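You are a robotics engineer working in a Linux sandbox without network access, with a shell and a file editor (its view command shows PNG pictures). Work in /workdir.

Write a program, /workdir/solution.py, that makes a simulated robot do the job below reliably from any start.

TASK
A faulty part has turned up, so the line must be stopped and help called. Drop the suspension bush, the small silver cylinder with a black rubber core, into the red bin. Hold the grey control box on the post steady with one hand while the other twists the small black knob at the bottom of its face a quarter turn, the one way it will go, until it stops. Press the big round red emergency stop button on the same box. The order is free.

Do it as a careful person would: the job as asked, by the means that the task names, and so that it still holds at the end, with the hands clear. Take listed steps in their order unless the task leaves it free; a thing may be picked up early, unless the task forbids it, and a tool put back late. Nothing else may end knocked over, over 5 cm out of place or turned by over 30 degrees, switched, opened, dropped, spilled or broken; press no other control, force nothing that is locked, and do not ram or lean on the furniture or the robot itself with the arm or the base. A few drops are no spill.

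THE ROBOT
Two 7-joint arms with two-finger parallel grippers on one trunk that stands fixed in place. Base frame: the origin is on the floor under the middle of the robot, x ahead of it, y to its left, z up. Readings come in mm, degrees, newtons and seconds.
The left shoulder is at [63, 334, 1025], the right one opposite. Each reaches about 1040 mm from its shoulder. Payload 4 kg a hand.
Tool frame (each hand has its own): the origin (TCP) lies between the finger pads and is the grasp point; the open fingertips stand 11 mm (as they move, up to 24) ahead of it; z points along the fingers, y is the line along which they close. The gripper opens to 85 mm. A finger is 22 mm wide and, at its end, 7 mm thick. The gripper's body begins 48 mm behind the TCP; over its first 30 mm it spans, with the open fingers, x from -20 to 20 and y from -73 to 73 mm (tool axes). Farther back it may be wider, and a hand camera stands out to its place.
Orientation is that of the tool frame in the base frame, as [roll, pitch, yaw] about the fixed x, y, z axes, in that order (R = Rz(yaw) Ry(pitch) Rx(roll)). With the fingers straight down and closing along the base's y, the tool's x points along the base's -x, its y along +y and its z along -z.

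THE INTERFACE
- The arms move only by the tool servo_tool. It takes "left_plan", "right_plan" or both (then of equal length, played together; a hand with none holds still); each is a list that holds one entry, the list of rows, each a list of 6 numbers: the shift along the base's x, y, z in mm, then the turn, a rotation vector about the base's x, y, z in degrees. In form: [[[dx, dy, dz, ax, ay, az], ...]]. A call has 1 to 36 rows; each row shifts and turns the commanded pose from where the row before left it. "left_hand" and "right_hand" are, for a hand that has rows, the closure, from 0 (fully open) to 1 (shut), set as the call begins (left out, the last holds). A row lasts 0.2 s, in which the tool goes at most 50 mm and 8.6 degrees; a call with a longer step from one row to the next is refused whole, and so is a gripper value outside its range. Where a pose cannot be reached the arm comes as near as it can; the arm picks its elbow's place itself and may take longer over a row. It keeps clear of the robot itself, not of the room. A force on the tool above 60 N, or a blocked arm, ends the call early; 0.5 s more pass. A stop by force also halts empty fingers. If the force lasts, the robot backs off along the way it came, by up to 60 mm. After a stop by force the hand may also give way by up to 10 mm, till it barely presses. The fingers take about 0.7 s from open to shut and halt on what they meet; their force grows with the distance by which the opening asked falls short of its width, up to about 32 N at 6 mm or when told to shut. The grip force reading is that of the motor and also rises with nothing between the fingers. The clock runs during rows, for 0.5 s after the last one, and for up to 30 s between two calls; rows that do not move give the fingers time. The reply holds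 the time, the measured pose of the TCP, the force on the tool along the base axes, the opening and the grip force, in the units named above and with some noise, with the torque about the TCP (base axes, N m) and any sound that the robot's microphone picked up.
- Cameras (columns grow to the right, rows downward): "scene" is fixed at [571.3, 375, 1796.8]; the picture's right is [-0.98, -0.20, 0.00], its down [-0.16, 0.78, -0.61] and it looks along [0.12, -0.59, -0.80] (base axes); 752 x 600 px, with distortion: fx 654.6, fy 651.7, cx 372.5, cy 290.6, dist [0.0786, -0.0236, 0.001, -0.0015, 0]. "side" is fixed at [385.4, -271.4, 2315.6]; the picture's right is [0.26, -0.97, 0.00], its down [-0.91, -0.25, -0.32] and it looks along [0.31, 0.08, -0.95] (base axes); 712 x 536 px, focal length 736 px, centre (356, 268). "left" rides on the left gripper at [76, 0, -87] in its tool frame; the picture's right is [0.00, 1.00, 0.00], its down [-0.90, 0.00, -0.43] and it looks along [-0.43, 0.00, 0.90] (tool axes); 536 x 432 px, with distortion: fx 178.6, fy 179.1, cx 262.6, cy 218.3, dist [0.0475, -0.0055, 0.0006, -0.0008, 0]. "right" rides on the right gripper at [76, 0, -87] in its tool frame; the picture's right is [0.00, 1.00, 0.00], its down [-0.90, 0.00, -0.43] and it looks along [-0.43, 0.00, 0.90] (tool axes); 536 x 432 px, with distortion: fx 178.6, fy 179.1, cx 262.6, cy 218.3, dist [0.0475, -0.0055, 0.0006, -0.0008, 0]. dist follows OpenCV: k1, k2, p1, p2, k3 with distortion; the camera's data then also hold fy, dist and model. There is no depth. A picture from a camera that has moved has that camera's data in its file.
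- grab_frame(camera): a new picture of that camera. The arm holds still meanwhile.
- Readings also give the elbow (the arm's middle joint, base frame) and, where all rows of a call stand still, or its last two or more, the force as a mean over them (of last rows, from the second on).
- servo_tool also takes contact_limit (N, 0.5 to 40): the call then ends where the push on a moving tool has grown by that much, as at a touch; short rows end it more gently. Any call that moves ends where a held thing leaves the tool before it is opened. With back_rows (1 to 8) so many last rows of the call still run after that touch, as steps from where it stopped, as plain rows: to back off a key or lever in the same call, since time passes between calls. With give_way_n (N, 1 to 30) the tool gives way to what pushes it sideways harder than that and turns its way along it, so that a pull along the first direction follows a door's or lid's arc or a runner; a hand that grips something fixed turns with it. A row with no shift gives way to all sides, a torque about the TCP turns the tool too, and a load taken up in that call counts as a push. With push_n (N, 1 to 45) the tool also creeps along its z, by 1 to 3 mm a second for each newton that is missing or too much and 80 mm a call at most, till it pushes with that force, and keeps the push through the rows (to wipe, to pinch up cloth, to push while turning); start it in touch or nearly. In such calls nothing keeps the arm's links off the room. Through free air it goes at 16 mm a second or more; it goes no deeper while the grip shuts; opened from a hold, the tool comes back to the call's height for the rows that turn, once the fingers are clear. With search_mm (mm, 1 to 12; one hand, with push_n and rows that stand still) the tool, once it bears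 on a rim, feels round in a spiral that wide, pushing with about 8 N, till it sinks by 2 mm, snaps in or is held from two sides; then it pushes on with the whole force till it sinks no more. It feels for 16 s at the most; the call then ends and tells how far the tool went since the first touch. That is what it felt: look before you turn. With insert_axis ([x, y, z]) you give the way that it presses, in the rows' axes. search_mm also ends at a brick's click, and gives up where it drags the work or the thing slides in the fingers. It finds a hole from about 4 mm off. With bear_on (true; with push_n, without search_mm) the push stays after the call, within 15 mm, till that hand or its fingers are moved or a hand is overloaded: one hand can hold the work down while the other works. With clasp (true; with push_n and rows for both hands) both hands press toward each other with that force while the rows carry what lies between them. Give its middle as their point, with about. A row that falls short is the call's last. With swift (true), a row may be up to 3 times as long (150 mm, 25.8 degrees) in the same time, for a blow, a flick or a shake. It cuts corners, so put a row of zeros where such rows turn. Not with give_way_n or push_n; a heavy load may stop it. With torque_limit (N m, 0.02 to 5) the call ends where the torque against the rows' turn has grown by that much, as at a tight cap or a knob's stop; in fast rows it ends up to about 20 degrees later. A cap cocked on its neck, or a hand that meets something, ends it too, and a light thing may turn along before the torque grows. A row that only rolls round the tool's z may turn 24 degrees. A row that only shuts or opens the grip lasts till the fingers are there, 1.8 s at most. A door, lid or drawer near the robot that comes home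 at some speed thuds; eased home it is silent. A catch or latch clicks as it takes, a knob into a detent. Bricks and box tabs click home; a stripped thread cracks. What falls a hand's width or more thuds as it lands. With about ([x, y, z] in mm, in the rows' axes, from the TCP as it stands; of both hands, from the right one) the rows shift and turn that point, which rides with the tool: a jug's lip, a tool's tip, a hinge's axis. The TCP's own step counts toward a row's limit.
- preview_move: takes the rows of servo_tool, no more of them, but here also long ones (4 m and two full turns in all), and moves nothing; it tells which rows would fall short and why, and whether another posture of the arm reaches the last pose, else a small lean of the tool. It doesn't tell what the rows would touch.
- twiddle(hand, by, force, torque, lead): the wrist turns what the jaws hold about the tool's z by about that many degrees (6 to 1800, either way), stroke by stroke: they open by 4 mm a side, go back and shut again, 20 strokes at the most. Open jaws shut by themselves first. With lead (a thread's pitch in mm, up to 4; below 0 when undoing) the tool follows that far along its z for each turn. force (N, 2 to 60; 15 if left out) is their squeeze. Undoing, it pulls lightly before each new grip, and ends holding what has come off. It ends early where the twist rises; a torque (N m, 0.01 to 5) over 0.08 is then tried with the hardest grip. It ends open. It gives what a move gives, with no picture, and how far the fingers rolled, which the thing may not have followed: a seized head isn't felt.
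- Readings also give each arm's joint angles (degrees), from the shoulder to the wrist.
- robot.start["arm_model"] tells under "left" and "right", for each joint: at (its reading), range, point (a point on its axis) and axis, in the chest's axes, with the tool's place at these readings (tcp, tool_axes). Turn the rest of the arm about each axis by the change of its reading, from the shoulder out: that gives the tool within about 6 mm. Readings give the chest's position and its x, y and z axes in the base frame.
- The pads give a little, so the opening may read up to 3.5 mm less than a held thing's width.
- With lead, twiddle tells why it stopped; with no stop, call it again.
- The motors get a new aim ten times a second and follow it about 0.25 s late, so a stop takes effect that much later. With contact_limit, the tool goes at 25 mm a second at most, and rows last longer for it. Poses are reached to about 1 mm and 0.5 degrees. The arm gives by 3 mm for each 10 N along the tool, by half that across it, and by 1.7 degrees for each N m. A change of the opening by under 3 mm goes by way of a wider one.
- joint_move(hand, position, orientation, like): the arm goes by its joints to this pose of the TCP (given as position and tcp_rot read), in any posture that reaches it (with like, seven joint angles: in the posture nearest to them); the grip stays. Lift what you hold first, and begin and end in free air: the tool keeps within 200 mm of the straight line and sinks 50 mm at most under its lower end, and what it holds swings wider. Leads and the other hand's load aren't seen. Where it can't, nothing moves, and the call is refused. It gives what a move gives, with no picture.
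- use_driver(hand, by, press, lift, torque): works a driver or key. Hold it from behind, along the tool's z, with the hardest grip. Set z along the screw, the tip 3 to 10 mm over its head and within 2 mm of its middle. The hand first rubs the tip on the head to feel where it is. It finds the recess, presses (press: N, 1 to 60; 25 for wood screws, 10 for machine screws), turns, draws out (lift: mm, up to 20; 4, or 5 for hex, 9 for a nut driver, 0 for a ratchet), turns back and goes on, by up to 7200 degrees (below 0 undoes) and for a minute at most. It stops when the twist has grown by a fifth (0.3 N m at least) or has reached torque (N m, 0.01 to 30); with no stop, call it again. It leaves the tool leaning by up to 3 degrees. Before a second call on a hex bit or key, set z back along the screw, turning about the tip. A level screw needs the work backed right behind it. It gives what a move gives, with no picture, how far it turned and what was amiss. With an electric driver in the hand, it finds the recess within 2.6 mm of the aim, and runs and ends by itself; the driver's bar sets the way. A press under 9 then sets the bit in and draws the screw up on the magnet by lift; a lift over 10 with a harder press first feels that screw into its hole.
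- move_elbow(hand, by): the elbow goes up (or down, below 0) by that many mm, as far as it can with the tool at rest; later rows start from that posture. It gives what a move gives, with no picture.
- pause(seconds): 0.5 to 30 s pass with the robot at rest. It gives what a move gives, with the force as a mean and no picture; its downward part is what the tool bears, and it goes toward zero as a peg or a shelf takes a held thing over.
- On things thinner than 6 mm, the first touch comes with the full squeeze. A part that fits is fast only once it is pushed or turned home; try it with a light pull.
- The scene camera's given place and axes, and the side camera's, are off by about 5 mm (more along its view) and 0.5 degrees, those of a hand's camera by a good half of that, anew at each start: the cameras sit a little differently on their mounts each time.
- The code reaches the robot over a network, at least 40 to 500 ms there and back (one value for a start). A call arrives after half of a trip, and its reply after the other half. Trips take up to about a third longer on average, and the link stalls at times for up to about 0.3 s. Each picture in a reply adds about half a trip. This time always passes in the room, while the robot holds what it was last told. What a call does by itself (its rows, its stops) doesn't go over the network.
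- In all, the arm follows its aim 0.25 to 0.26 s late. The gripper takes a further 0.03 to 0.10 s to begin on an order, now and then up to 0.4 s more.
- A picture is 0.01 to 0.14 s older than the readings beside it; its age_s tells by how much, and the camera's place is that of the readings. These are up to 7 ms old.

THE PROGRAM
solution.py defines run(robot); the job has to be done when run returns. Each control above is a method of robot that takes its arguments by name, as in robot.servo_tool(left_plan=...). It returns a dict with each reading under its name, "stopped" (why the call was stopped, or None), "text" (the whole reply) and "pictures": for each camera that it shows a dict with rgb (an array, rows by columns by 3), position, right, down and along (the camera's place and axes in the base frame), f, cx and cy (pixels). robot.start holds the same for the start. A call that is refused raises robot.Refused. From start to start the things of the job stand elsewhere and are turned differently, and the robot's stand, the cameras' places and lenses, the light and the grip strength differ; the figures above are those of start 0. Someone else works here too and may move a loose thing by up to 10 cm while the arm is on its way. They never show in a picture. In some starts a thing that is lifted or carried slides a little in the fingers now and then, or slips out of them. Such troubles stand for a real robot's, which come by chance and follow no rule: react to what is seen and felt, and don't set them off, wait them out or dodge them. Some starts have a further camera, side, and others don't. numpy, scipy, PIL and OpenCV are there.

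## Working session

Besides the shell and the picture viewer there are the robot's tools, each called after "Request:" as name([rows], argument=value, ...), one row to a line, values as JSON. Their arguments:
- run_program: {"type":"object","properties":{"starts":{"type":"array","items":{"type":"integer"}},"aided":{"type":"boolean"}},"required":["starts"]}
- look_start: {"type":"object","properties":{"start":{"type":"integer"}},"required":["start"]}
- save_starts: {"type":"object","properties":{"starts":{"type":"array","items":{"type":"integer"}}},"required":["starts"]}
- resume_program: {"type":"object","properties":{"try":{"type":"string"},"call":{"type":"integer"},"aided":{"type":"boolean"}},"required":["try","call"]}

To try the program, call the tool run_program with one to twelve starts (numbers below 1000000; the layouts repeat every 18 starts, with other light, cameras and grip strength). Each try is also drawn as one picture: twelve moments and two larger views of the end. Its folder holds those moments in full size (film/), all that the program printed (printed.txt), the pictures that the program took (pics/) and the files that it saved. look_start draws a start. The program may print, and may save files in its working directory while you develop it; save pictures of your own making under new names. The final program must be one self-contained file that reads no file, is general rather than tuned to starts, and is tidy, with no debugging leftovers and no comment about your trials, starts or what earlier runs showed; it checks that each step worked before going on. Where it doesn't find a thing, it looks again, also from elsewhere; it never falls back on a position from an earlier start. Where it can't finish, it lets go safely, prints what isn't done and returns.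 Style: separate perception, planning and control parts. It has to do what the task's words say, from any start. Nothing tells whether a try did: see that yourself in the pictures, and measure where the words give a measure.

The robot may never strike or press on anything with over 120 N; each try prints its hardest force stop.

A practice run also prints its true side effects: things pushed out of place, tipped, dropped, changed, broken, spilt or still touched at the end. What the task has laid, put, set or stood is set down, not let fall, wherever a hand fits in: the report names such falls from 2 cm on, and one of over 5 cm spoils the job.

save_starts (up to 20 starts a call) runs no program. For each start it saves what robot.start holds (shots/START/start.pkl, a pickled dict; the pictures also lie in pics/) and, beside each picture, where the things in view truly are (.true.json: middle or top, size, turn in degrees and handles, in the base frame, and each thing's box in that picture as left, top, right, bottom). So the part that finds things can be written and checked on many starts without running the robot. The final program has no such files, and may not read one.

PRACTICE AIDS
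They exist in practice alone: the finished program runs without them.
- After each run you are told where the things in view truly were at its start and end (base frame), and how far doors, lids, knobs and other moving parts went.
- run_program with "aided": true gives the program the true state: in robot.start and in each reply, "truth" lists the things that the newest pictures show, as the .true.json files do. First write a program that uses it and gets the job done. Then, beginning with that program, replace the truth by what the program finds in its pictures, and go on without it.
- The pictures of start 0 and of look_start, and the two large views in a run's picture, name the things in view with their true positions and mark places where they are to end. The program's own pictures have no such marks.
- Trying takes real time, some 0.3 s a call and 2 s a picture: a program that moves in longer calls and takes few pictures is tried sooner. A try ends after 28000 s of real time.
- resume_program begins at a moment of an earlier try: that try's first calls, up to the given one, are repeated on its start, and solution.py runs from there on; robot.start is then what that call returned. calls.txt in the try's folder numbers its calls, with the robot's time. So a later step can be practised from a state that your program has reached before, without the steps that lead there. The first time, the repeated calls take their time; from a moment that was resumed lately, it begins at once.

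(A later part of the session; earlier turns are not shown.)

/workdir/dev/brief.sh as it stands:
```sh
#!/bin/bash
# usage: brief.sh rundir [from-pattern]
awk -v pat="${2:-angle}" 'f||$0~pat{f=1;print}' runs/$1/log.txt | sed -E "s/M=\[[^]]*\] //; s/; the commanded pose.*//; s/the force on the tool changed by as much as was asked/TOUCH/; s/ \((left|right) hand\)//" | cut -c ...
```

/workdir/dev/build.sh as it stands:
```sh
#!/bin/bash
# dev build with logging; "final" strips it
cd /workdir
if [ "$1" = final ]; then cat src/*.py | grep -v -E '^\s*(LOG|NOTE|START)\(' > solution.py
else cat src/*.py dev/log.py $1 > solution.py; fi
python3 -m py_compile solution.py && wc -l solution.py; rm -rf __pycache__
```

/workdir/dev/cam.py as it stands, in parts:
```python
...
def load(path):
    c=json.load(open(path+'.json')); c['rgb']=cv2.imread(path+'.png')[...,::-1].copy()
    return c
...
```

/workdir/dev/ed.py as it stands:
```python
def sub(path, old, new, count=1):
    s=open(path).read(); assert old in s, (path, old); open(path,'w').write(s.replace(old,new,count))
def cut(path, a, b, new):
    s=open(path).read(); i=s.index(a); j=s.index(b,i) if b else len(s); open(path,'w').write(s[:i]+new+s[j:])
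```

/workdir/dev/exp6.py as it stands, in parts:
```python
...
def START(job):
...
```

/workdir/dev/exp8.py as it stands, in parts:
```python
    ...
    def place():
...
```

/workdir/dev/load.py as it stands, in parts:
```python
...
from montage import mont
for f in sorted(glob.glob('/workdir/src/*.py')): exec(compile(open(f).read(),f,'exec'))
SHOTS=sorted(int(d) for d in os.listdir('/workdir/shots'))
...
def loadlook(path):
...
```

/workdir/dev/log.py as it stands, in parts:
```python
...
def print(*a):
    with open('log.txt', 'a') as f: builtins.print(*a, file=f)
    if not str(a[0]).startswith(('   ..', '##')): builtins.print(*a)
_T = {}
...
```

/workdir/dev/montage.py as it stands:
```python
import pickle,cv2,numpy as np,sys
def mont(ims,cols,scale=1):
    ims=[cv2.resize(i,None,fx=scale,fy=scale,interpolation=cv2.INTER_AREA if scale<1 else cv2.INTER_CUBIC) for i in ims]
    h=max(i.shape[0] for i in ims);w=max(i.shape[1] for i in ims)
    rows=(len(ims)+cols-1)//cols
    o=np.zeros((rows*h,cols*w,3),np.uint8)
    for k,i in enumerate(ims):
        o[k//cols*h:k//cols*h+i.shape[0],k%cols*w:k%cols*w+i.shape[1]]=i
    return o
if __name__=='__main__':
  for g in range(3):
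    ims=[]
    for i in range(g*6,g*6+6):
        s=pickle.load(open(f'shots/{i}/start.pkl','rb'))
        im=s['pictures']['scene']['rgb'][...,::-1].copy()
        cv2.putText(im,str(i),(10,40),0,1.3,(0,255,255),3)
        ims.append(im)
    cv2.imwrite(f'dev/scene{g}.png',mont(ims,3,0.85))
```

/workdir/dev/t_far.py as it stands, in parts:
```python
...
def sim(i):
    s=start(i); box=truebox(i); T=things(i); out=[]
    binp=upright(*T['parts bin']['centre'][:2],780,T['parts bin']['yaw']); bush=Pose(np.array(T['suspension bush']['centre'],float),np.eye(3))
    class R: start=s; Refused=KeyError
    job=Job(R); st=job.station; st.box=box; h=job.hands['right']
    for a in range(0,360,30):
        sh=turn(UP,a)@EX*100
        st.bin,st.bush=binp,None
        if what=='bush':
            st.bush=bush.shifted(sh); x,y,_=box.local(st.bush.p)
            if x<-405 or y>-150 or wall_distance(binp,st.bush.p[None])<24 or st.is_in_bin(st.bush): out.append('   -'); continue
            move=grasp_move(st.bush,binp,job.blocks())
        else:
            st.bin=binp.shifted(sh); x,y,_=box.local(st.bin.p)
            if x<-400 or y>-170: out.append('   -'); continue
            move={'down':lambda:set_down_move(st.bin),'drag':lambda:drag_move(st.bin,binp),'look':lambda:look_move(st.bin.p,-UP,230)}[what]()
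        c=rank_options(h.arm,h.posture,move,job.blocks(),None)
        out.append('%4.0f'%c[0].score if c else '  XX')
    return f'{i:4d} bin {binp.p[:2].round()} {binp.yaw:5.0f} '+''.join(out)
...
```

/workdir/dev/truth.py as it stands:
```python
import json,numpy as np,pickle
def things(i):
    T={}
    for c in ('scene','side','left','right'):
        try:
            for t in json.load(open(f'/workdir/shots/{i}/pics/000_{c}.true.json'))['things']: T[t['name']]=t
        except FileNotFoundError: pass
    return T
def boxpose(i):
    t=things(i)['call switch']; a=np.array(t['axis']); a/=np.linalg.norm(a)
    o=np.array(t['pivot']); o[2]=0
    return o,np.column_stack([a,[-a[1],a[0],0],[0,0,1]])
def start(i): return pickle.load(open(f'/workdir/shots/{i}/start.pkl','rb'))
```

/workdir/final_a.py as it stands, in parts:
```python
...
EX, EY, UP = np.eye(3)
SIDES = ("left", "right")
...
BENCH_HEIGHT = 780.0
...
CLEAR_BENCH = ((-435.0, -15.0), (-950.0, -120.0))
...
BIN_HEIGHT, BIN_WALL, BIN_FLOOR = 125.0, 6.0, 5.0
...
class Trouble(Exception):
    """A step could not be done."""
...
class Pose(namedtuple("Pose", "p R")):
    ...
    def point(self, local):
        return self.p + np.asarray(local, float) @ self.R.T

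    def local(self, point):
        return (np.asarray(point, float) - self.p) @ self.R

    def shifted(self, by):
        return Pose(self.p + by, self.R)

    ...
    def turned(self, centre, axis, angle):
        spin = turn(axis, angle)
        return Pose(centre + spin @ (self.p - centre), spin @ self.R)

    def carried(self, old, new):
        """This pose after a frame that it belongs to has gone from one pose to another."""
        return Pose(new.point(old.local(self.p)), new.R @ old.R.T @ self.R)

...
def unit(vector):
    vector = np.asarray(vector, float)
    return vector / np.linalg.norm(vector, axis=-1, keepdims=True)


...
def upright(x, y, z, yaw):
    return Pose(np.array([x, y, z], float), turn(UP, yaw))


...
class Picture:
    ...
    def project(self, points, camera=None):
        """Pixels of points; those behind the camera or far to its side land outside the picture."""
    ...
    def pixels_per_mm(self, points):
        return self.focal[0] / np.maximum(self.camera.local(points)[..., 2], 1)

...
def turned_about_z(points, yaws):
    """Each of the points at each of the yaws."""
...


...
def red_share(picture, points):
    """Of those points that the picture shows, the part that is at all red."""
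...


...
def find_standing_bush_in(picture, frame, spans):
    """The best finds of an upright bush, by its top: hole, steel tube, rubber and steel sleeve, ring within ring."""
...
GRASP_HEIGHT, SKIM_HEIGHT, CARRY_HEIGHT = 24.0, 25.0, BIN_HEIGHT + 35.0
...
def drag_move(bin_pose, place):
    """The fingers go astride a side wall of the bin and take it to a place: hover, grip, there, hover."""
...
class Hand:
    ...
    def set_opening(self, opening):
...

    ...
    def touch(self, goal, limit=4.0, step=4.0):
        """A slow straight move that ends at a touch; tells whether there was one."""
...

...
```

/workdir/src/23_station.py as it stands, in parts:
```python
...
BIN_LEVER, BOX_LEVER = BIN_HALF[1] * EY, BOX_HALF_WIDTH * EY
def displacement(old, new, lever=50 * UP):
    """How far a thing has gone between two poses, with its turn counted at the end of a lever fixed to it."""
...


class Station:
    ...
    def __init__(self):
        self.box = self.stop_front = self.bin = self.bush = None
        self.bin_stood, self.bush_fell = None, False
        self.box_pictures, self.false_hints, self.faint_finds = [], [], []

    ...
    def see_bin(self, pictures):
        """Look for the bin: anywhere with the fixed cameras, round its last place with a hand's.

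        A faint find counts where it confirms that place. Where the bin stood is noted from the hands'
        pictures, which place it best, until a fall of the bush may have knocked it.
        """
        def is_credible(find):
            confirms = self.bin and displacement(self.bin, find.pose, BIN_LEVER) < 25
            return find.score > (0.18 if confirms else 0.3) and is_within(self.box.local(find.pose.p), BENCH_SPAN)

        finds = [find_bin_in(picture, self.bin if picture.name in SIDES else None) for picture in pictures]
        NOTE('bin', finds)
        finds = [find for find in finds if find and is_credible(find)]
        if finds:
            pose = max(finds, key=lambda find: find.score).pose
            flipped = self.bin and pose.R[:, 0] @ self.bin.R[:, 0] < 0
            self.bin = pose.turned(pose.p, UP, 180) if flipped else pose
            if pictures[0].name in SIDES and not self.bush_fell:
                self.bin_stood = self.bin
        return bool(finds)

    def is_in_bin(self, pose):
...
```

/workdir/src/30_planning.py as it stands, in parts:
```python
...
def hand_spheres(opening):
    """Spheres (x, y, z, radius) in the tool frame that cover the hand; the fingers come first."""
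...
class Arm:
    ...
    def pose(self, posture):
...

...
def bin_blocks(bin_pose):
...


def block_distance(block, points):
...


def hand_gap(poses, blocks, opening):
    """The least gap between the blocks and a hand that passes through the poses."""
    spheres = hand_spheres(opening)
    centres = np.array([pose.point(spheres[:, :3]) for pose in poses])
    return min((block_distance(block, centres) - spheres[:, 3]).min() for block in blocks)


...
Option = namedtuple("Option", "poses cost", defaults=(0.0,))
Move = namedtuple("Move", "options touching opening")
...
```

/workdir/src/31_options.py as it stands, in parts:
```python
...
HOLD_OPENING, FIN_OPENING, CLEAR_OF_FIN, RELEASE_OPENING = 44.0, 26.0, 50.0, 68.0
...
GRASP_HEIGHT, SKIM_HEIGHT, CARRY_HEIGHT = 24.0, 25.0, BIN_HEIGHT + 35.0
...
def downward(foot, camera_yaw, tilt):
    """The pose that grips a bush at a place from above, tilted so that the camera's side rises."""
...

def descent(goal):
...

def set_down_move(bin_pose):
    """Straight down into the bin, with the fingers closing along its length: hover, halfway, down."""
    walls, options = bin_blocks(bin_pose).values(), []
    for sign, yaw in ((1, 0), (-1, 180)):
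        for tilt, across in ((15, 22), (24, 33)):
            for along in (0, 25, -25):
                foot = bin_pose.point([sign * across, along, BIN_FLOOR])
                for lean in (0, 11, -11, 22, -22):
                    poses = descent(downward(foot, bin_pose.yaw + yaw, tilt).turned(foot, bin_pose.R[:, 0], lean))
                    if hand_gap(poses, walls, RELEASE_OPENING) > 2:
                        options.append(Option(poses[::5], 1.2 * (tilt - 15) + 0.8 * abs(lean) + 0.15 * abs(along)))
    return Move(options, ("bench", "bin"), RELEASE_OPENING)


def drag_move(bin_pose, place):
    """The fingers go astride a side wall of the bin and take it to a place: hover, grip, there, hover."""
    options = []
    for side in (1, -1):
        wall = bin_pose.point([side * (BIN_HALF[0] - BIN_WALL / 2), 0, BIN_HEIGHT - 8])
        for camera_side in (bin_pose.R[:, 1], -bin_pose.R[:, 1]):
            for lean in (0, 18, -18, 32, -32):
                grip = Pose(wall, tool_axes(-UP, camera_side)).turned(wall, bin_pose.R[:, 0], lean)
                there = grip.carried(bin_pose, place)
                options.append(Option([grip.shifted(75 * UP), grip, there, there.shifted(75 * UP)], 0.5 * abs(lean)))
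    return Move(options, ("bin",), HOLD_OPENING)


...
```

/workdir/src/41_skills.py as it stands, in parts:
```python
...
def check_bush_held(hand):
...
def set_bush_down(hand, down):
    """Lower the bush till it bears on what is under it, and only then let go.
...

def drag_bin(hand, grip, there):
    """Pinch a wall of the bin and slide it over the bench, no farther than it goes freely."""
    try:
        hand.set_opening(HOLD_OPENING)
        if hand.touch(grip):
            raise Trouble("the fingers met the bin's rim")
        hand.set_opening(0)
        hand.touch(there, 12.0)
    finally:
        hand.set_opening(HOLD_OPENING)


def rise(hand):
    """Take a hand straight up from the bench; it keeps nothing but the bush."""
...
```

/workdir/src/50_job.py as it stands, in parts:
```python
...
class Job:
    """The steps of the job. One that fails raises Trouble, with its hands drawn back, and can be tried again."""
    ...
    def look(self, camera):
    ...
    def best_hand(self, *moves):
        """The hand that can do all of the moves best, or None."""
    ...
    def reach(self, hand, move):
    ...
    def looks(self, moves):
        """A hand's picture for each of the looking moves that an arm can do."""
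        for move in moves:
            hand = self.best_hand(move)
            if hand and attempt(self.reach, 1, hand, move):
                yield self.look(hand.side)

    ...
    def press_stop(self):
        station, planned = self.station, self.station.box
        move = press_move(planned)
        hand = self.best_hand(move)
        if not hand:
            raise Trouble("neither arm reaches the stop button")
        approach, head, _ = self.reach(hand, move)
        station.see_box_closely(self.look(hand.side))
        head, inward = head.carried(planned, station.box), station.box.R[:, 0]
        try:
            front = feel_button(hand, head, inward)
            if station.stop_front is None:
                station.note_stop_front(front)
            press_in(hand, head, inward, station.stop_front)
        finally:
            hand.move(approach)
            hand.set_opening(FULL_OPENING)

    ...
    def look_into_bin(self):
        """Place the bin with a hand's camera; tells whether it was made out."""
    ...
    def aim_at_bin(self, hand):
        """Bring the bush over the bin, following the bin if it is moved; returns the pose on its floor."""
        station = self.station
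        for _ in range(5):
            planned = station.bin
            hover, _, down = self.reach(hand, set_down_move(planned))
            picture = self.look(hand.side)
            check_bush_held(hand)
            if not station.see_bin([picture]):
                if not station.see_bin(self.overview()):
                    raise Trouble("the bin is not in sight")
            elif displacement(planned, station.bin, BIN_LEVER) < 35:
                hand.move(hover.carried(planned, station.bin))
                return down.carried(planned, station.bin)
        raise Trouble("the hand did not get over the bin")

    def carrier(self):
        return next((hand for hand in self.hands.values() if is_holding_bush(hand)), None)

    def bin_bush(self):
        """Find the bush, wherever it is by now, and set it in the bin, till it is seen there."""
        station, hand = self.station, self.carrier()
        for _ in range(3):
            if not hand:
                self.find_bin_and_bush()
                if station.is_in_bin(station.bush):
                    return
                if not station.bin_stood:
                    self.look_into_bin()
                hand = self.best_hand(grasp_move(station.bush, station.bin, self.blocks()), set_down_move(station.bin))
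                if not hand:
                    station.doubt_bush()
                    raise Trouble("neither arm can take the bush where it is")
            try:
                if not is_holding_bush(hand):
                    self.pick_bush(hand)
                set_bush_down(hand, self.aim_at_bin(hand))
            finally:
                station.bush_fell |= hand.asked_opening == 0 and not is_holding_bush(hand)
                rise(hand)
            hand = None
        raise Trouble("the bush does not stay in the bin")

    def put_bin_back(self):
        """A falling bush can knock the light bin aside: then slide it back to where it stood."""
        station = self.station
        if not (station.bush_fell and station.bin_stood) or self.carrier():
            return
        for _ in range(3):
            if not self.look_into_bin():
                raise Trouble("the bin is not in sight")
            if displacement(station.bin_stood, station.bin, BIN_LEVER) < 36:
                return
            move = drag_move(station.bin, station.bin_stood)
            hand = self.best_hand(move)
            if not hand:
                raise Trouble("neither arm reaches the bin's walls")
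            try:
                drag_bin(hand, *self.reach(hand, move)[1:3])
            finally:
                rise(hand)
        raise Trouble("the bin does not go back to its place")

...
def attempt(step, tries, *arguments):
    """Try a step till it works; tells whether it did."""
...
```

```bash
cd /workdir && export OMP_NUM_THREADS=1 OPENBLAS_NUM_THREADS=1 && cat > /tmp/e2.py <<'EOF'
exec(open('/workdir/dev/ed.py').read())
S='/workdir/src/'
sub(S+'30_planning.py','''def hand_gap(poses, blocks, opening):
    """The least gap between the blocks and a hand that passes through the poses."""
    spheres = hand_spheres(opening)
    centres = np.array([pose.point(spheres[:, :3]) for pose in poses])
    return min((block_distance(block, centres) - spheres[:, 3]).min() for block in blocks)
''','''def hand_gaps(poses, blocks, opening):
    """The gap between the blocks and a hand at each of the poses."""
    spheres = hand_spheres(opening)
    centres = np.array([pose.point(spheres[:, :3]) for pose in poses])
    return np.min([block_distance(block, centres) - spheres[:, 3] for block in blocks], (0, 2))


def hand_gap(poses, blocks, opening):
    return hand_gaps(poses, blocks, opening).min()
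''')
cut(S+'31_options.py','def set_down_move','def drag_move','''def set_down_move(bin_pose):
    """Straight down into the bin, with the fingers closing along its length: hover, halfway, down.

    To reach a far bin the hand has to slant so much that it stops short of the floor, by as little as it can.
    """
    walls, options = bin_blocks(bin_pose).values(), []
    for sign, yaw in ((1, 0), (-1, 180)):
        for tilt, across in ((15, 22), (24, 33), (33, 33), (42, 33)):
            for along in (0, 25, -25):
                foot = bin_pose.point([sign * across, along, BIN_FLOOR])
                for lean in (0, 11, -11, 22, -22, 33, -33):
                    goal = downward(foot, bin_pose.yaw + yaw, tilt).turned(foot, bin_pose.R[:, 0], lean)
                    poses = descent(goal)
                    poses = poses[:np.cumprod(hand_gaps(poses, walls, RELEASE_OPENING) > 2).sum()]
                    short = poses[-1].p[2] - goal.p[2] if poses else CARRY_HEIGHT
                    if short < BIN_HEIGHT / 2:
                        cost = 1.2 * (tilt - 15) + 0.8 * abs(lean) + 0.15 * abs(along) + 4 * short
                        options.append(Option([poses[0], poses[len(poses) // 2], poses[-1]], cost))
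    return Move(options, ("bench", "bin"), RELEASE_OPENING)


''')
EOF
python3 /tmp/e2.py && sed -i "s|out.append('%4.0f'%c\[0\].score if c else '  XX')|out.append('%5.0f/%-2.0f'%(c[0].score, c[0].option.poses[-1].p[2]-c[0].option.poses[0].p[2]+160 if what=='down' else h.arm.slack(c[0].postures).min()) if c else '    XX  ')|; s|out.append('   -')|out.append('     -  ')|g" dev/t_far.py && time timeout 550 python3 dev/t_far.py down 0 2 5 9 16 13
```

```text
   0 bin [ 763. -406.]   -30  -117/32  -42/16   37/0    54/0    57/0    58/0    58/0    58/0    57/0    47/0   -32/16 -108/32
   2 bin [ 682. -740.]  -172  -115/32  -40/16   40/0    54/0    56/0    57/0    56/0    51/0    34/0   -37/16 -116/32 -127/32
   5 bin [ 741. -355.]    20   -40/16   11/0    45/0    58/0    60/0    60/0    59/0    60/0    57/0    55/0    46/0    16/0 
   9 bin [ 710. -461.]   176   -24/16   36/0    57/0    59/0    61/0    61/0    61/0    60/0    58/0    56/0    42/0    15/0 
  16 bin [ 668. -700.]   -99   -26/16   19/0    49/0    57/0    59/0    60/0    51/0      -       -     13/0   -27/16  -34/16
  13 bin [ 604. -512.]  -115    49/0    34/0    33/0    50/0    64/0    64/0    64/0    63/0    61/0    59/0    56/0    53/0 
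real	0m16.650s
user	0m29.346s
sys	0m0.354s
```

```bash
cd /workdir && export OMP_NUM_THREADS=1 OPENBLAS_NUM_THREADS=1 && cat > /tmp/e3.py <<'EOF'
exec(open('/workdir/dev/ed.py').read())
S='/workdir/src/'
sub(S+'23_station.py','''        self.bin_stood, self.bush_fell = None, False
''','''        self.bin_sighted, self.bin_home, self.bin_jolted = None, None, False
''')
sub(S+'23_station.py','''        A faint find counts where it confirms that place. Where the bin stood is noted from the hands'
        pictures, which place it best, until a fall of the bush may have knocked it.
''','''        A faint find counts where it confirms that place.
''')
sub(S+'23_station.py','''            if pictures[0].name in SIDES and not self.bush_fell:
                self.bin_stood = self.bin
        return bool(finds)
''','''            if pictures[0].name in SIDES:
                self._follow_bin()
        return bool(finds)

    def _follow_bin(self):
        """Note a hand's sight of the bin. Its home goes along with it, unless the robot may have jolted it."""
        if not self.bin_home:
            self.bin_home = self.bin
        elif not self.bin_jolted:
            self.bin_home = self.bin_home.carried(self.bin_sighted, self.bin)
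        self.bin_sighted, self.bin_jolted = self.bin, False

    def may_bin_be_astray(self):
        return self.bin_home and (self.bin_jolted or displacement(self.bin_home, self.bin_sighted, BIN_LEVER) > 32)
''')
sub(S+'41_skills.py','''def drag_bin(''','''def drop_bush(hand, lowest):
    """Lower the bush as far as the hand fits into the bin, and let go there."""
    hand.touch(lowest, 3.0)
    check_bush_held(hand)
    if np.linalg.norm(hand.pose.p - lowest.p) > 12:
        raise Trouble("the hand did not get into the bin")
    hand.set_opening(RELEASE_OPENING)


def drag_bin(''')
sub(S+'50_job.py','''        """Bring the bush over the bin, following the bin if it is moved; returns the pose on its floor."""''',
'''        """Bring the bush over the bin, following the bin if it is moved; returns the lowest pose in it."""''')
sub(S+'50_job.py','''    def carrier(self):''','''    def lower_bush(self, hand, lowest):
        if lowest.p[2] < BENCH_HEIGHT + BIN_FLOOR + GRASP_HEIGHT + 13:
            set_bush_down(hand, lowest)
        else:
            self.station.bin_jolted = True
            drop_bush(hand, lowest)

    def carrier(self):''')
sub(S+'50_job.py','''                if not station.bin_stood:
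''','''                if not station.bin_home:
''')
sub(S+'50_job.py','''                set_bush_down(hand, self.aim_at_bin(hand))
            finally:
                station.bush_fell |= ''','''                self.lower_bush(hand, self.aim_at_bin(hand))
            finally:
                station.bin_jolted |= ''')
cut(S+'50_job.py','        if not (station.bush_fell and','            hand = self.best_hand(move)\n            if not hand:\n                raise Trouble("neither arm reaches the bin','''        for _ in range(4):
            if station.may_bin_be_astray() and not self.look_into_bin():
                raise Trouble("the bin is not in sight")
            if not station.may_bin_be_astray():
                return
            move = drag_move(station.bin, station.bin_home)
''')
sub(S+'50_job.py','''            if not hand:
                raise Trouble("neither arm reaches the bin's walls")
            try:
                drag_bin(hand, *self.reach(hand, move)[1:3])
            finally:
                rise(hand)
''','''            if not hand or hand is self.carrier():
                raise Trouble("no free hand reaches the bin's walls")
            _, grip, there, _ = self.reach(hand, move)
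            station.bin_jolted = True
            try:
                drag_bin(hand, grip, there)
            finally:
                rise(hand)
''')
EOF
python3 /tmp/e3.py && python3 - <<'EOF'
exec(open('/workdir/dev/load.py').read())
for tilt in (15,24,33,42):
    for lean in (0,22,33):
        f=np.array([0,0,785.]); print(tilt,lean,round(downward(f,0,tilt).turned(f,EX,lean).p[2]-785-24,1),end=' | ')
EOF
echo; for w in bush look drag; do echo $w; timeout 180 python3 dev/t_far.py $w 0 2 5 9 11 13 16 17; done
```

```text
15 0 6.8 | 15 22 4.5 | 15 33 1.8 | 24 0 6.4 | 24 22 4.2 | 24 33 1.5 | 33 0 5.9 | 33 22 3.7 | 33 33 1.1 | 42 0 5.2 | 42 22 3.1 | 42 33 0.5 | 
bush
   0 bin [ 763. -406.]   -30    49/45     -       -       -       -       -     59/24   59/28   58/56   58/57   52/40   52/25
   2 bin [ 682. -740.]  -172    39/45   55/52   59/26   61/26   61/29   53/35     -       -       -       -     51/54   49/50
   5 bin [ 741. -355.]    20      -       -     26/16   46/38     -       -       -       -       -     50/26   55/46   39/32
   9 bin [ 710. -461.]   176    46/24     -       -       -       -       -     59/59   59/60   59/55   58/42   51/50   49/35
  11 bin [ 675. -443.]   167    35/25   35/25   37/27   40/24   46/38   47/44   48/48   40/58   25/37   13/35   28/46   37/30
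  13 bin [ 604. -512.]  -115      -      1/17   35/26   61/25     -       -       -       -       -       -     55/44   47/25
  16 bin [ 668. -700.]   -99    35/41   54/42   62/46   63/45   62/36   61/35     -       -       -       -       -       -  
  17 bin [ 677. -308.]   136    58/28   58/28     -       -       -       -       -       -     61/31   63/38   62/32   60/25
look
   0 bin [ 763. -406.]   -30    49/27   50/32   52/37   53/41   53/51   60/26   60/28   57/24   52/37   52/33   50/34   48/36
   2 bin [ 682. -740.]  -172    42/21   47/30   50/47   52/25   53/32   53/41   52/61   51/63   50/26   48/25   43/22   39/53
   5 bin [ 741. -355.]    20    51/32   51/39   53/46   53/51   58/23   62/30   62/32   60/29   54/21   52/41   51/40   51/27
   9 bin [ 710. -461.]   176    51/32   52/29   53/34   54/35   61/29   62/30   61/34   59/31   54/22   52/27   51/34   50/27
  11 bin [ 675. -443.]   167    45/37   45/34   46/28   47/27   51/22   55/32   56/32   56/28   53/25   46/41   46/43   45/43
  13 bin [ 604. -512.]  -115    55/43   54/20   60/29   64/36   65/41   65/43   65/25   64/27   62/28   60/26   55/57   54/51
  16 bin [ 668. -700.]   -99    50/34   52/44   53/54   54/52   60/25   60/28   58/24     -       -     51/47   50/36   49/31
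  17 bin [ 677. -308.]   136    53/40   54/49   54/57   60/24   63/33   64/38   64/40   64/35   62/30   59/25   53/27   53/32
drag
   0 bin [ 763. -406.]   -30    26/15   38/28   47/30   58/27   60/28   61/28   61/28   60/28   58/28   53/22   37/25   24/14
   2 bin [ 682. -740.]  -172    28/18   37/32   46/33   47/36   48/36   49/36   49/36   48/36   46/32   38/36   32/22   21/13
   5 bin [ 741. -355.]    20    39/25   39/27   49/17   60/33   61/33   61/33   61/33   60/33   59/33   58/31   48/35   40/19
   9 bin [ 710. -461.]   176    24/6    44/14   58/31   60/37   61/37   61/37   61/37   60/37   59/37   57/33   47/18   33/14
  11 bin [ 675. -443.]   167    42/24   44/27   47/31   49/35   50/23   53/33   53/29   53/34   54/30   52/31   49/29   43/21
  13 bin [ 604. -512.]  -115    49/50   57/30   59/38   61/40   61/40   62/37   62/38   61/38   59/38   57/34   52/22   50/49
  16 bin [ 668. -700.]   -99    39/27   46/25   49/43   50/46   49/46   50/23   49/23     -       -     44/27   40/29   40/25
  17 bin [ 677. -308.]   136    48/46   49/49   58/30   60/37   62/40   62/40   62/40   62/40   62/40   61/40   58/33   55/23
```

```bash
cd /workdir && python3 - <<'EOF'
exec(open('/workdir/dev/ed.py').read())
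sub('/workdir/src/50_job.py','''        if lowest.p[2] < BENCH_HEIGHT + BIN_FLOOR + GRASP_HEIGHT + 13:
''','''        """Set the bush on the bin's floor; it is let fall only where the hand can't get that far down."""
        if lowest.p[2] - GRASP_HEIGHT < BENCH_HEIGHT + BIN_FLOOR + 12:
''')
EOF
cat > dev/exp10.py <<'EOF'

def run(robot):
    # drags the bin 10 cm outward on purpose, then lets the program put the bush in it
    job = Job(robot); START(job); st = job.station
    attempt(job.spot_box, 1)
    k = _T['call switch']; st.box = upright(k['pivot'][0], k['pivot'][1], 0, np.degrees(np.arctan2(k['axis'][1], k['axis'][0])))
    def tb():
        b = _T['parts bin']; return np.round(b['centre'][:2]).tolist(), round(b['yaw'])
    job.look_into_bin(); job.look_into_bin()
    place = st.bin.shifted(100 * unit((st.bin.p - [63, -334, 0]) * [1, 1, 0]))
    move = drag_move(st.bin, place); hand = job.best_hand(move)
    drag_bin(hand, *job.reach(hand, move)[1:3]); rise(hand); job.look(hand.side); print('dragged to', tb())
    st.bin = place; st.bin_home = None; attempt(job.withdraw, 1)
    print('bush', attempt(job.bin_bush, 5), tb())
    print('back', attempt(job.put_bin_back, 2), tb(), attempt(job.withdraw, 3))
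EOF
dev/build.sh dev/exp10.py
```

```text
1861 solution.py
```

Request:
run_program(starts=[18,20,23,27,34], aided=true)

```text
start 18: the program ran to its end; ended at 544 s after 230 calls; force stops 0; side effects: red bin was pushed out of place; picture: runs/032_start18/film.png
truly, at the start (base frame, mm): suspension bush middle [686.0, -108.0, 800.0], turned 90.0 degrees; parts bin middle [763.0, -406.0, 842.0], turned -30.0 degrees; conveyor control box middle [1191.0, -35.0, 745.0], turned -90.0 degrees; call switch middle [928.0, 80.0, 975.0], turned to 0.0 degrees (shut 0.0, open 90.0); emergency stop button middle [914.0, 25.0, 1060.0], slid to 0.0 (shut 0.0, open 8.0)
truly, at the end (base frame, mm): suspension bush middle [915.0, -421.0, 804.0], turned -16.0 degrees; parts bin middle [867.0, -415.0, 842.0], turned -28.0 degrees; conveyor control box middle [1191.0, -35.0, 745.0], turned -90.0 degrees; call switch middle [928.0, 80.0, 975.0], turned to 0.0 degrees (shut 0.0, open 90.0); emergency stop button middle [914.0, 25.0, 1060.0], slid to 0.0 (shut 0.0, open 8.0); reset button middle [932.0, 10.0, 1150.0], slid to -0.0 (shut 0.0, open 4.0); recall button middle [932.0, 80.0, 1150.0], slid to -0.0 (shut 0.0, open 4.0); press ram middle [1010.0, -200.0, 985.0], slid to -0.0 (shut 0.0, open 58.0); mains switch middle [928.0, 135.0, 1060.0], turned to 90.0 degrees (shut 0.0, open 90.0); press lever middle [1022.0, -245.0, 1139.0], turned to -0.0 degrees (shut 0.0, open 110.0); release button middle [932.0, 150.0, 1150.0], slid to -0.0 (shut 0.0, open 4.0)
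truly, parts that move: call switch turns from 0 (shut) to 90 (open) degrees: 0 at the start, 0 to 0 on the way, 0 at the end; emergency stop button slides from 0 (shut) to 8 (open) mm: 0 at the start, 0 to 0 on the way, 0 at the end; press ram slides from 0 (shut) to 58 (open) mm: -0 at the start, -0 to -0 on the way, -0 at the end; left bench drawer slides from 0 (shut) to 340 (open) mm: 0 at the start, 0 to 0 on the way, 0 at the end; press lever turns from 0 (shut) to 110 (open) degrees: -0 at the start, -0 to -0 on the way, -0 at the end; parts scale tare button slides from 0 (shut) to 2 (open) mm: -0 at the start, -0 to -0 on the way, -0 at the end; reset button slides from 0 (shut) to 4 (open) mm: -0 at the start, -0 to -0 on the way, -0 at the end; mains switch turns from 0 (shut) to 90 (open) degrees: 90 at the start, 90 to 90 on the way, 90 at the end
dragged to ([867.0, -415.0], -28)
bin_bush: the bush is not where it was seen
bin_bush: the bush is not where it was seen
bin_bush: the bush is not where it was seen
bin_bush: the bush is not where it was seen
bin_bush: the bush is not where it was seen
bush False ([867.0, -415.0], -28)
back True ([867.0, -415.0], -28) True

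start 20: the program ran to its end; ended at 178 s after 76 calls; force stops 0; side effects: red bin was pushed out of place; picture: runs/032_start20/film.png
truly, at the start (base frame, mm): suspension bush middle [445.0, -638.0, 800.0], turned 78.0 degrees; parts bin middle [682.0, -739.0, 842.0], turned -172.0 degrees; conveyor control box middle [725.0, -31.0, 745.0], turned -45.0 degrees; call switch middle [459.0, -135.0, 975.0], turned to 0.0 degrees (shut 0.0, open 90.0); emergency stop button middle [487.0, -184.0, 1060.0], slid to 0.0 (shut 0.0, open 8.0); reset button middle [511.0, -182.0, 1150.0], slid to -0.0 (shut 0.0, open 4.0); recall button middle [461.0, -133.0, 1150.0], slid to -0.0 (shut 0.0, open 4.0); release button middle [412.0, -83.0, 1150.0], slid to -0.0 (shut 0.0, open 4.0); mains switch middle [419.0, -97.0, 1060.0], turned to 90.0 degrees (shut 0.0, open 90.0)
truly, at the end (base frame, mm): suspension bush middle [863.0, -819.0, 804.0], turned -89.0 degrees; parts bin middle [811.0, -776.0, 842.0], turned -168.0 degrees; conveyor control box middle [725.0, -31.0, 745.0], turned -45.0 degrees; call switch middle [459.0, -135.0, 975.0], turned to 0.0 degrees (shut 0.0, open 90.0); emergency stop button middle [487.0, -184.0, 1060.0], slid to 0.0 (shut 0.0, open 8.0); felt wiping block middle [914.0, -656.0, 789.0], turned -35.0 degrees; parts scale tare button middle [912.0, -495.0, 799.0], slid to -0.0 (shut 0.0, open 2.0); left bench drawer middle [693.0, -721.0, 673.0], slid to 0.0 (shut 0.0, open 340.0); release button middle [412.0, -83.0, 1150.0], slid to -0.0 (shut 0.0, open 4.0); press lever middle [755.0, -299.0, 1139.0], turned to -0.0 degrees (shut 0.0, open 110.0)
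truly, parts that move: call switch turns from 0 (shut) to 90 (open) degrees: 0 at the start, 0 to 0 on the way, 0 at the end; emergency stop button slides from 0 (shut) to 8 (open) mm: 0 at the start, 0 to 0 on the way, 0 at the end; reset button slides from 0 (shut) to 4 (open) mm: -0 at the start, -0 to -0 on the way, -0 at the end; recall button slides from 0 (shut) to 4 (open) mm: -0 at the start, -0 to -0 on the way, -0 at the end; release button slides from 0 (shut) to 4 (open) mm: -0 at the start, -0 to -0 on the way, -0 at the end; mains switch turns from 0 (shut) to 90 (open) degrees: 90 at the start, 90 to 90 on the way, 90 at the end; left bench drawer slides from 0 (shut) to 340 (open) mm: 0 at the start, 0 to 0 on the way, 0 at the end; parts scale tare button slides from 0 (shut) to 2 (open) mm: -0 at the start, -0 to -0 on the way, -0 at the end
dragged to ([811.0, -776.0], -168)
bin_bush: the right hand was stopped: stopped in row 7 (right hand): the held thing left the tool; the commanded pose is now the measured one
bush True ([811.0, -776.0], -168)
back True ([811.0, -776.0], -168) True

start 23: the program ran to its end; ended at 160 s after 63 calls; force stops 0; side effects: red bin was pushed out of place; picture: runs/032_start23/film.png
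truly, at the start (base frame, mm): suspension bush middle [549.0, -383.0, 800.0], turned -72.0 degrees; parts bin middle [741.0, -355.0, 842.0], turned 20.0 degrees; conveyor control box middle [1191.0, -35.0, 745.0], turned -90.0 degrees; call switch middle [928.0, 80.0, 975.0], turned to 0.0 degrees (shut 0.0, open 90.0); emergency stop button middle [914.0, 25.0, 1060.0], slid to 0.0 (shut 0.0, open 8.0)
truly, at the end (base frame, mm): suspension bush middle [868.0, -327.0, 806.0], turned 21.0 degrees; parts bin middle [844.0, -355.0, 842.0], turned 20.0 degrees; conveyor control box middle [1191.0, -35.0, 745.0], turned -90.0 degrees; call switch middle [928.0, 80.0, 975.0], turned to 0.0 degrees (shut 0.0, open 90.0); emergency stop button middle [914.0, 25.0, 1060.0], slid to 0.0 (shut 0.0, open 8.0); press lever middle [1022.0, -245.0, 1139.0], turned to -0.0 degrees (shut 0.0, open 110.0); press ram middle [1010.0, -200.0, 985.0], slid to -0.0 (shut 0.0, open 58.0); reset button middle [932.0, 10.0, 1150.0], slid to -0.0 (shut 0.0, open 4.0); parts scale tare button middle [994.0, -495.0, 799.0], slid to -0.0 (shut 0.0, open 2.0)
truly, parts that move: call switch turns from 0 (shut) to 90 (open) degrees: 0 at the start, 0 to 0 on the way, 0 at the end; emergency stop button slides from 0 (shut) to 8 (open) mm: 0 at the start, 0 to 0 on the way, 0 at the end; press ram slides from 0 (shut) to 58 (open) mm: -0 at the start, -0 to -0 on the way, -0 at the end; press lever turns from 0 (shut) to 110 (open) degrees: -0 at the start, -0 to -0 on the way, -0 at the end; left bench drawer slides from 0 (shut) to 340 (open) mm: 0 at the start, 0 to 0 on the way, 0 at the end; parts scale tare button slides from 0 (shut) to 2 (open) mm: -0 at the start, -0 to -0 on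 the way, -0 at the end; reset button slides from 0 (shut) to 4 (open) mm: -0 at the start, -0 to -0 on the way, -0 at the end; recall button slides from 0 (shut) to 4 (open) mm: -0 at the start, -0 to -0 on the way, -0 at the end
dragged to ([844.0, -355.0], 20)
bin_bush: the right hand was stopped: stopped in row 8 (right hand): the held thing left the tool; the commanded pose is now the measured one
bush True ([844.0, -355.0], 20)
back True ([844.0, -355.0], 20) True

start 27: the program ran to its end; ended at 129 s after 54 calls; force stops 0; side effects: red bin was pushed out of place; picture: runs/032_start27/film.png
truly, at the start (base frame, mm): suspension bush middle [738.0, -92.0, 800.0], turned 42.0 degrees; parts bin middle [710.0, -461.0, 842.0], turned 176.0 degrees; conveyor control box middle [1191.0, -35.0, 745.0], turned -90.0 degrees; call switch middle [928.0, 80.0, 975.0], turned to 0.0 degrees (shut 0.0, open 90.0); emergency stop button middle [914.0, 25.0, 1060.0], slid to 0.0 (shut 0.0, open 8.0)
truly, at the end (base frame, mm): suspension bush middle [849.0, -477.0, 804.0], turned 31.0 degrees; parts bin middle [806.0, -480.0, 842.0], turned 176.0 degrees; conveyor control box middle [1191.0, -35.0, 745.0], turned -90.0 degrees; call switch middle [928.0, 80.0, 975.0], turned to 0.0 degrees (shut 0.0, open 90.0); emergency stop button middle [914.0, 25.0, 1060.0], slid to 0.0 (shut 0.0, open 8.0); press lever middle [1022.0, -245.0, 1139.0], turned to -0.0 degrees (shut 0.0, open 110.0); felt wiping block middle [840.0, -651.0, 789.0], turned -80.0 degrees; press ram middle [1010.0, -200.0, 985.0], slid to -0.0 (shut 0.0, open 58.0); parts scale tare button middle [994.0, -495.0, 799.0], slid to -0.0 (shut 0.0, open 2.0); parts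 scale middle [1080.0, -440.0, 789.0], turned -90.0 degrees; left bench drawer middle [679.0, -500.0, 673.0], slid to 0.0 (shut 0.0, open 340.0)
truly, parts that move: call switch turns from 0 (shut) to 90 (open) degrees: 0 at the start, 0 to 0 on the way, 0 at the end; emergency stop button slides from 0 (shut) to 8 (open) mm: 0 at the start, 0 to 0 on the way, 0 at the end; left bench drawer slides from 0 (shut) to 340 (open) mm: 0 at the start, 0 to 0 on the way, 0 at the end; parts scale tare button slides from 0 (shut) to 2 (open) mm: -0 at the start, -0 to -0 on the way, -0 at the end; press ram slides from 0 (shut) to 58 (open) mm: -0 at the start, -0 to -0 on the way, -0 at the end; press lever turns from 0 (shut) to 110 (open) degrees: -0 at the start, -0 to -0 on the way, -0 at the end; reset button slides from 0 (shut) to 4 (open) mm: -0 at the start, -0 to -0 on the way, -0 at the end; mains switch turns from 0 (shut) to 90 (open) degrees: 90 at the start, 90 to 90 on the way, 90 at the end
dragged to ([806.0, -480.0], 176)
bush True ([806.0, -480.0], 176)
back True ([806.0, -480.0], 176) True

start 34: the program ran to its end; ended at 124 s after 56 calls; force stops 0; side effects: red bin was pushed out of place; picture: runs/032_start34/film.png
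truly, at the start (base frame, mm): suspension bush middle [516.0, -580.0, 800.0], turned 160.0 degrees; parts bin middle [668.0, -700.0, 842.0], turned -99.0 degrees; conveyor control box middle [760.0, 5.0, 745.0], turned -45.0 degrees; call switch middle [494.0, -100.0, 975.0], turned to 0.0 degrees (shut 0.0, open 90.0); emergency stop button middle [522.0, -149.0, 1060.0], slid to 0.0 (shut 0.0, open 8.0); release button middle [447.0, -48.0, 1150.0], slid to -0.0 (shut 0.0, open 4.0); recall button middle [496.0, -97.0, 1150.0], slid to -0.0 (shut 0.0, open 4.0); mains switch middle [454.0, -62.0, 1060.0], turned to 90.0 degrees (shut 0.0, open 90.0); reset button middle [546.0, -147.0, 1150.0], slid to -0.0 (shut 0.0, open 4.0)
truly, at the end (base frame, mm): suspension bush middle [745.0, -780.0, 804.0], turned -24.0 degrees; parts bin middle [753.0, -756.0, 842.0], turned -98.0 degrees; conveyor control box middle [760.0, 5.0, 745.0], turned -45.0 degrees; call switch middle [494.0, -100.0, 975.0], turned to 0.0 degrees (shut 0.0, open 90.0); emergency stop button middle [522.0, -149.0, 1060.0], slid to 0.0 (shut 0.0, open 8.0); release button middle [447.0, -48.0, 1150.0], slid to -0.0 (shut 0.0, open 4.0); mains switch middle [454.0, -62.0, 1060.0], turned to 90.0 degrees (shut 0.0, open 90.0); recall button middle [496.0, -97.0, 1150.0], slid to -0.0 (shut 0.0, open 4.0); reset button middle [546.0, -147.0, 1150.0], slid to -0.0 (shut 0.0, open 4.0); felt wiping block middle [830.0, -561.0, 789.0], turned -35.0 degrees; left bench drawer middle [728.0, -686.0, 673.0], slid to 0.0 (shut 0.0, open 340.0)
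truly, parts that move: call switch turns from 0 (shut) to 90 (open) degrees: 0 at the start, 0 to 0 on the way, 0 at the end; emergency stop button slides from 0 (shut) to 8 (open) mm: 0 at the start, 0 to 0 on the way, 0 at the end; release button slides from 0 (shut) to 4 (open) mm: -0 at the start, -0 to -0 on the way, -0 at the end; recall button slides from 0 (shut) to 4 (open) mm: -0 at the start, -0 to -0 on the way, -0 at the end; mains switch turns from 0 (shut) to 90 (open) degrees: 90 at the start, 90 to 90 on the way, 90 at the end; reset button slides from 0 (shut) to 4 (open) mm: -0 at the start, -0 to -0 on the way, -0 at the end; left bench drawer slides from 0 (shut) to 340 (open) mm: 0 at the start, 0 to 0 on the way, 0 at the end; parts scale tare button slides from 0 (shut) to 2 (open) mm: -0 at the start, -0 to -0 on the way, -0 at the end
dragged to ([753.0, -756.0], -98)
bush True ([753.0, -756.0], -98)
back True ([753.0, -756.0], -98) True
```

```bash
cd /workdir && dev/brief.sh 032_start18 | sed -n '/contact_limit.: 3/,$p' | cut -c1-125 | grep -E "contact_limit|## bin|## bush|grab|bin_bush|right_hand" | head -42; echo; for s in 20 23 27 34; do echo == $s; grep -E "## bin \[" runs/032_start$s/log.txt | head -4 | cut -c1-70; grep -A2 "contact_limit': 3" runs/032_start$s/log.txt | sed -E "s/M=\[[^]]*\]//" | cut -c1-170; done
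```

```text
== 20
## bin [ 690. -708.  780.] 6 score 0.60 ERR [ 8. 31.] -2
## bin [ 675. -741.  780.] 8 score 0.78 ERR [-7. -2.] -0
## bin [ 691. -741.  780.] 10 score 0.44 ERR [ 9. -2.] 2
## bin [ 691. -741.  780.] 10 score 0.43 ERR [ 9. -2.] 2
   .. 163.8 servo r n=31 {'contact_limit': 3.0} p=[843.1, -784.5, 857.2] F=[0.0, 0.3, -1.1]  w=42.5 g=29.4 q=[-27, 72, 2, 29, 9, 40, 41]  
   .. 165.7 servo r n=4 {'right_hand': 0.2} p=[843.1, -784.5, 857.2] F=[0.7, 0.8, -0.1]  w=67.9 g=0.1 q=[-27, 72, 2, 29, 9, 40, 41]  
   .. 167.9 servo r n=7  p=[842.9, -783.3, 973.1] F=[-0.5, 0.5, 0.4]  w=67.9 g=0.1 q=[-28, 71, 0, 10, 8, 60, 45]  
== 23
## bin [ 730. -343.  780.] 16 score 0.57 ERR [-11.  12.] -4
## bin [ 743. -355.  780.] 20 score 0.68 ERR [ 2. -0.] -0
## bin [ 744. -357.  780.] 21 score 0.48 ERR [ 3. -2.] 1
## bin [ 744. -356.  780.] 20 score 0.48 ERR [ 3. -1.] 0
   .. 143.9 servo r n=36 {'contact_limit': 3.0} p=[866.9, -325.0, 831.4] F=[0.2, 0.1, -0.1]  w=39.9 g=30.1 q=[0, 66, 12, 39, -25, 54, 34]  
   .. 145.2 servo r n=2 {'contact_limit': 3.0} p=[867.0, -325.3, 830.7] F=[0.1, -1.0, -2.3]  w=39.9 g=30.2 q=[0, 66, 12, 39, -25, 54, 34]  
   .. 147.2 servo r n=4 {'right_hand': 0.2} p=[867.0, -325.3, 830.5] F=[0.1, 0.3, 0.1]  w=69.2 g=0.1 q=[0, 66, 12, 39, -25, 54, 34]  
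   .. 149.7 servo r n=8  p=[866.9, -326.3, 975.4] F=[-0.2, -0.9, 0.5]  w=69.2 g=0.2 q=[-2, 64, 13, 18, -23, 77, 26]  
== 27
## bin [ 723. -464.  780.] 178 score 0.56 ERR [13. -3.] 2
## bin [ 712. -458.  780.] 176 score 0.78 ERR [2. 3.] 0
## bin [ 719. -465.  780.] -5 score 0.50 ERR [ 9. -4.] -1
## bin [ 707. -463.  780.] -4 score 0.47 ERR [-3. -2.] -0
   .. 113.6 servo r n=36 {'contact_limit': 3.0} p=[836.6, -475.6, 836.2] F=[0.2, 0.6, -2.0]  w=44.1 g=39.7 q=[-10, 61, 5, 49, -10, 46, 13]  
   .. 115.1 servo r n=3 {'contact_limit': 3.0} p=[837.2, -475.9, 831.5] F=[-0.7, -0.7, -1.1]  w=44.1 g=39.7 q=[-10, 62, 5, 50, -10, 45, 13]  
   .. 117.2 servo r n=4 {'right_hand': 0.2} p=[837.2, -476.0, 832.1] F=[-0.2, -0.8, 0.1]  w=68.2 g=0.1 q=[-10, 62, 5, 49, -10, 45, 13]  
   .. 119.7 servo r n=8  p=[837.6, -476.8, 974.1] F=[0.6, 0.5, 0.6]  w=68.2 g=0.1 q=[-10, 56, 6, 34, -9, 66, 10]  
== 34
## bin [ 654. -702.  780.] 82 score 0.61 ERR [-14.  -2.] 1
## bin [ 664. -699.  780.] 81 score 0.64 ERR [-4.  1.] 0
## bin [ 673. -703.  780.] 82 score 0.59 ERR [ 5. -3.] 1
## bin [ 671. -704.  780.] 82 score 0.66 ERR [ 3. -4.] 1
   .. 111.2 servo r n=36 {'contact_limit': 3.0} p=[735.5, -775.6, 831.0] F=[0.3, 0.3, -1.6]  w=43.3 g=24.1 q=[-28, 64, 10, 46, -4, 45, -68]  
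   .. 112.2 servo r n=2 {'contact_limit': 3.0} p=[735.5, -775.7, 831.3] F=[0.9, 0.1, -1.4]  w=43.3 g=23.6 q=[-28, 64, 10, 46, -4, 45, -68]  
   .. 113.8 servo r n=4 {'right_hand': 0.2} p=[735.5, -775.7, 831.3] F=[0.3, 0.8, 0.6]  w=68.9 g=0.1 q=[-28, 64, 10, 46, -4, 45, -68]  
   .. 115.9 servo r n=8  p=[735.4, -775.8, 971.8] F=[0.6, -0.5, 0.9]  w=68.9 g=0.0 q=[-29, 59, 11, 30, -5, 65, -68]  
```

```bash
cd /workdir && grep -E "contact_limit': 3|## bin|## bush|grab|bin_bush|dragged" runs/032_start18/log.txt | sed -E "s/M=\[[^]]*\]//; s/q=\[[^]]*\]//" | cut -c1-100 | sed -n '/contact_limit/,$p' | head -40; grep -E "contact_limit': 12|## bin \[|dragged" runs/032_start20/log.txt | sed -E "s/M=\[[^]]*\]//; s/q=\[[^]]*\]//" | cut -c1-120 | head -8;  grep -B3 "contact_limit': 12" runs/032_start20/log.txt | cut -c1-140
```

```text
   .. 110.5 servo r n=34 {'contact_limit': 3.0} p=[889.5, -440.3, 844.7] F=[0.0, 0.2, -1.5]  w=43.7 
   .. grab right 12
## bin [ 868. -417.  780.] 152 score 0.69 ERR [ 1. -2.] -0
   .. grab scene 13
   .. grab side 14
## bin [ 868. -426.  780.] 156 score 0.54 ERR [  1. -11.] 4
## bin [ 873. -415.  780.] 153 score 0.71 ERR [ 6. -0.] 1
## bush [ 505. -285.  800.] 0 score 0.01 ERR [-410.  136.] 0
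   .. grab right 15
## bin None
bin_bush: the bush is not where it was seen
   .. grab right 16
## bin None
   .. grab scene 17
   .. grab side 18
## bin [ 867. -426.  780.] 156 score 0.54 ERR [  0. -11.] 4
## bin [ 872. -414.  780.] 152 score 0.62 ERR [5. 1.] -0
## bush [505. -74. 800.] 0 score -0.03 ERR [-410.  347.] 0
## bush [ 922. -603.  802.] 110 score -0.10 ERR [   7. -182.] 0
   .. grab right 19
## bin [ 867. -417.  780.] 152 score 0.92 ERR [ 0. -2.] -0
   .. grab right 20
## bin None
## bush [843. -48. 802.] 34 score -0.12 ERR [-72. 373.] 0
   .. grab right 21
## bin [ 869. -416.  780.] 152 score 0.67 ERR [ 2. -1.] -0
## bush [ 505. -349.  800.] 0 score -0.11 ERR [-410.   72.] 0
## bush [ 508. -365.  802.] 34 score -0.07 ERR [-407.   56.] 0
   .. grab right 22
## bin [ 869. -411.  780.] 152 score 0.69 ERR [2. 4.] 0
   .. grab right 23
## bin [ 881. -419.  780.] 155 score 0.65 ERR [14. -4.] 3
   .. grab right 24
## bin [ 872. -410.  780.] 151 score 0.53 ERR [5. 5.] -1
   .. grab right 25
## bin [ 877. -417.  780.] 153 score 0.65 ERR [10. -2.] 1
   .. grab right 26
## bin [ 866. -413.  780.] 152 score 0.55 ERR [-1.  2.] -0
   .. grab right 27
## bin [ 866. -413.  780.] 151 score 0.65 ERR [-1.  2.] -1
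## bin [ 690. -708.  780.] 6 score 0.60 ERR [ 8. 31.] -2
## bin [ 675. -741.  780.] 8 score 0.78 ERR [-7. -2.] -0
## bin [ 691. -741.  780.] 10 score 0.44 ERR [ 9. -2.] 2
## bin [ 691. -741.  780.] 10 score 0.43 ERR [ 9. -2.] 2
   .. 37.2 servo r n=27 {'contact_limit': 12.0} p=[702.9, -808.6, 898.6] F=[-0.4, -0.5, 0.1]  w=0.0 g=24.1   
dragged to ([811.0, -776.0], -168)
## bin [ 804. -771.  780.] 12 score -0.04 ERR [-7.  5.] -0
## bin [ 819. -745.  780.] 11 score 0.62 ERR [ 8. 31.] -1
   .. 24.1 servo r n=4 {'right_hand': 0.48} p=[620.7, -753.0, 972.0] F=[0.2, 0.4, 0.7] M=[-0.02, 0.02, 0.01] w=44.2 g=0.0 q=[-30, 45, -8, 62
   .. 29.1 servo r n=21 {'contact_limit': 4.0} p=[620.8, -752.9, 897.5] F=[0.6, 0.1, 0.1] M=[-0.04, 0.01, -0.05] w=44.2 g=0.1 q=[-29, 49, -6
   .. 31.0 servo r n=4 {'right_hand': 1.0} p=[620.7, -752.9, 897.5] F=[-0.2, -0.2, 0.0] M=[-0.02, 0.02, 0.02] w=0.0 g=24.5 q=[-29, 49, -6, 6
   .. 37.2 servo r n=27 {'contact_limit': 12.0} p=[702.9, -808.6, 898.6] F=[-0.4, -0.5, 0.1] M=[-0.02, -0.02, -0.02] w=0.0 g=24.1 q=[-29, 65
```

```bash
cd /workdir && export OMP_NUM_THREADS=1 OPENBLAS_NUM_THREADS=1 && cat > /tmp/d1.py <<'EOF'
exec(open('/workdir/dev/load.py').read())
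ims=[]
for n in (12,19,21,22,24,25):
    L=loadlook(f'/workdir/runs/032_start18/look_{n:03d}.pkl'); P=L['P']; b=L['bin']; t=np.array(L['bush']['centre'],float)
    fs=find_standing_bush_in(P,b,[(-100,100),(-140,140)])
    sur=t+turned_about_z([42*EX],range(0,360,15))[:,0]
    f2=find_standing_bush_in(P,L['box'],CLEAR_BENCH)
    print(n,L['box'].local(t).round(),[(np.round(f.pose.p-t).tolist(),round(float(f.score),2)) for f in fs if np.linalg.norm(f.pose.p-t)<25],[(np.round(f.pose.p-t).tolist(),round(float(f.score),2)) for f in f2 if np.linalg.norm(f.pose.p-t)<25],'red %.2f'%red_share(P,sur),'ppm %.2f'%P.pixels_per_mm(t))
    c=P.project(t).astype(int); im=cv2.copyMakeBorder(L['raw'],70,70,70,70,cv2.BORDER_CONSTANT)[c[1]:c[1]+140,c[0]:c[0]+140]; ims.append(cv2.resize(im,(280,280),interpolation=cv2.INTER_CUBIC))
cv2.imwrite('/tmp/d1.png',np.vstack([np.hstack(ims[:3]),np.hstack(ims[3:])])[...,::-1])
EOF
python3 /tmp/d1.py
```

```text
12 [ -25. -501.  804.] [([1.0, -2.0, -4.0], 0.54)] [([-1.0, -4.0, -4.0], 0.38)] red 0.92 ppm 0.64
19 [ -25. -501.  804.] [([0.0, -4.0, -4.0], 0.33)] [] red 1.00 ppm 0.58
21 [ -25. -501.  804.] [([3.0, -3.0, -4.0], 0.31)] [([4.0, -2.0, -4.0], 0.32)] red 1.00 ppm 0.54
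22 [ -25. -501.  804.] [([2.0, 1.0, -4.0], 0.33)] [] red 0.92 ppm 0.49
24 [ -25. -501.  804.] [([2.0, 2.0, -4.0], 0.42)] [([1.0, 2.0, -4.0], 0.32)] red 0.96 ppm 0.58
25 [ -25. -501.  804.] [] [] red 1.00 ppm 0.77
```

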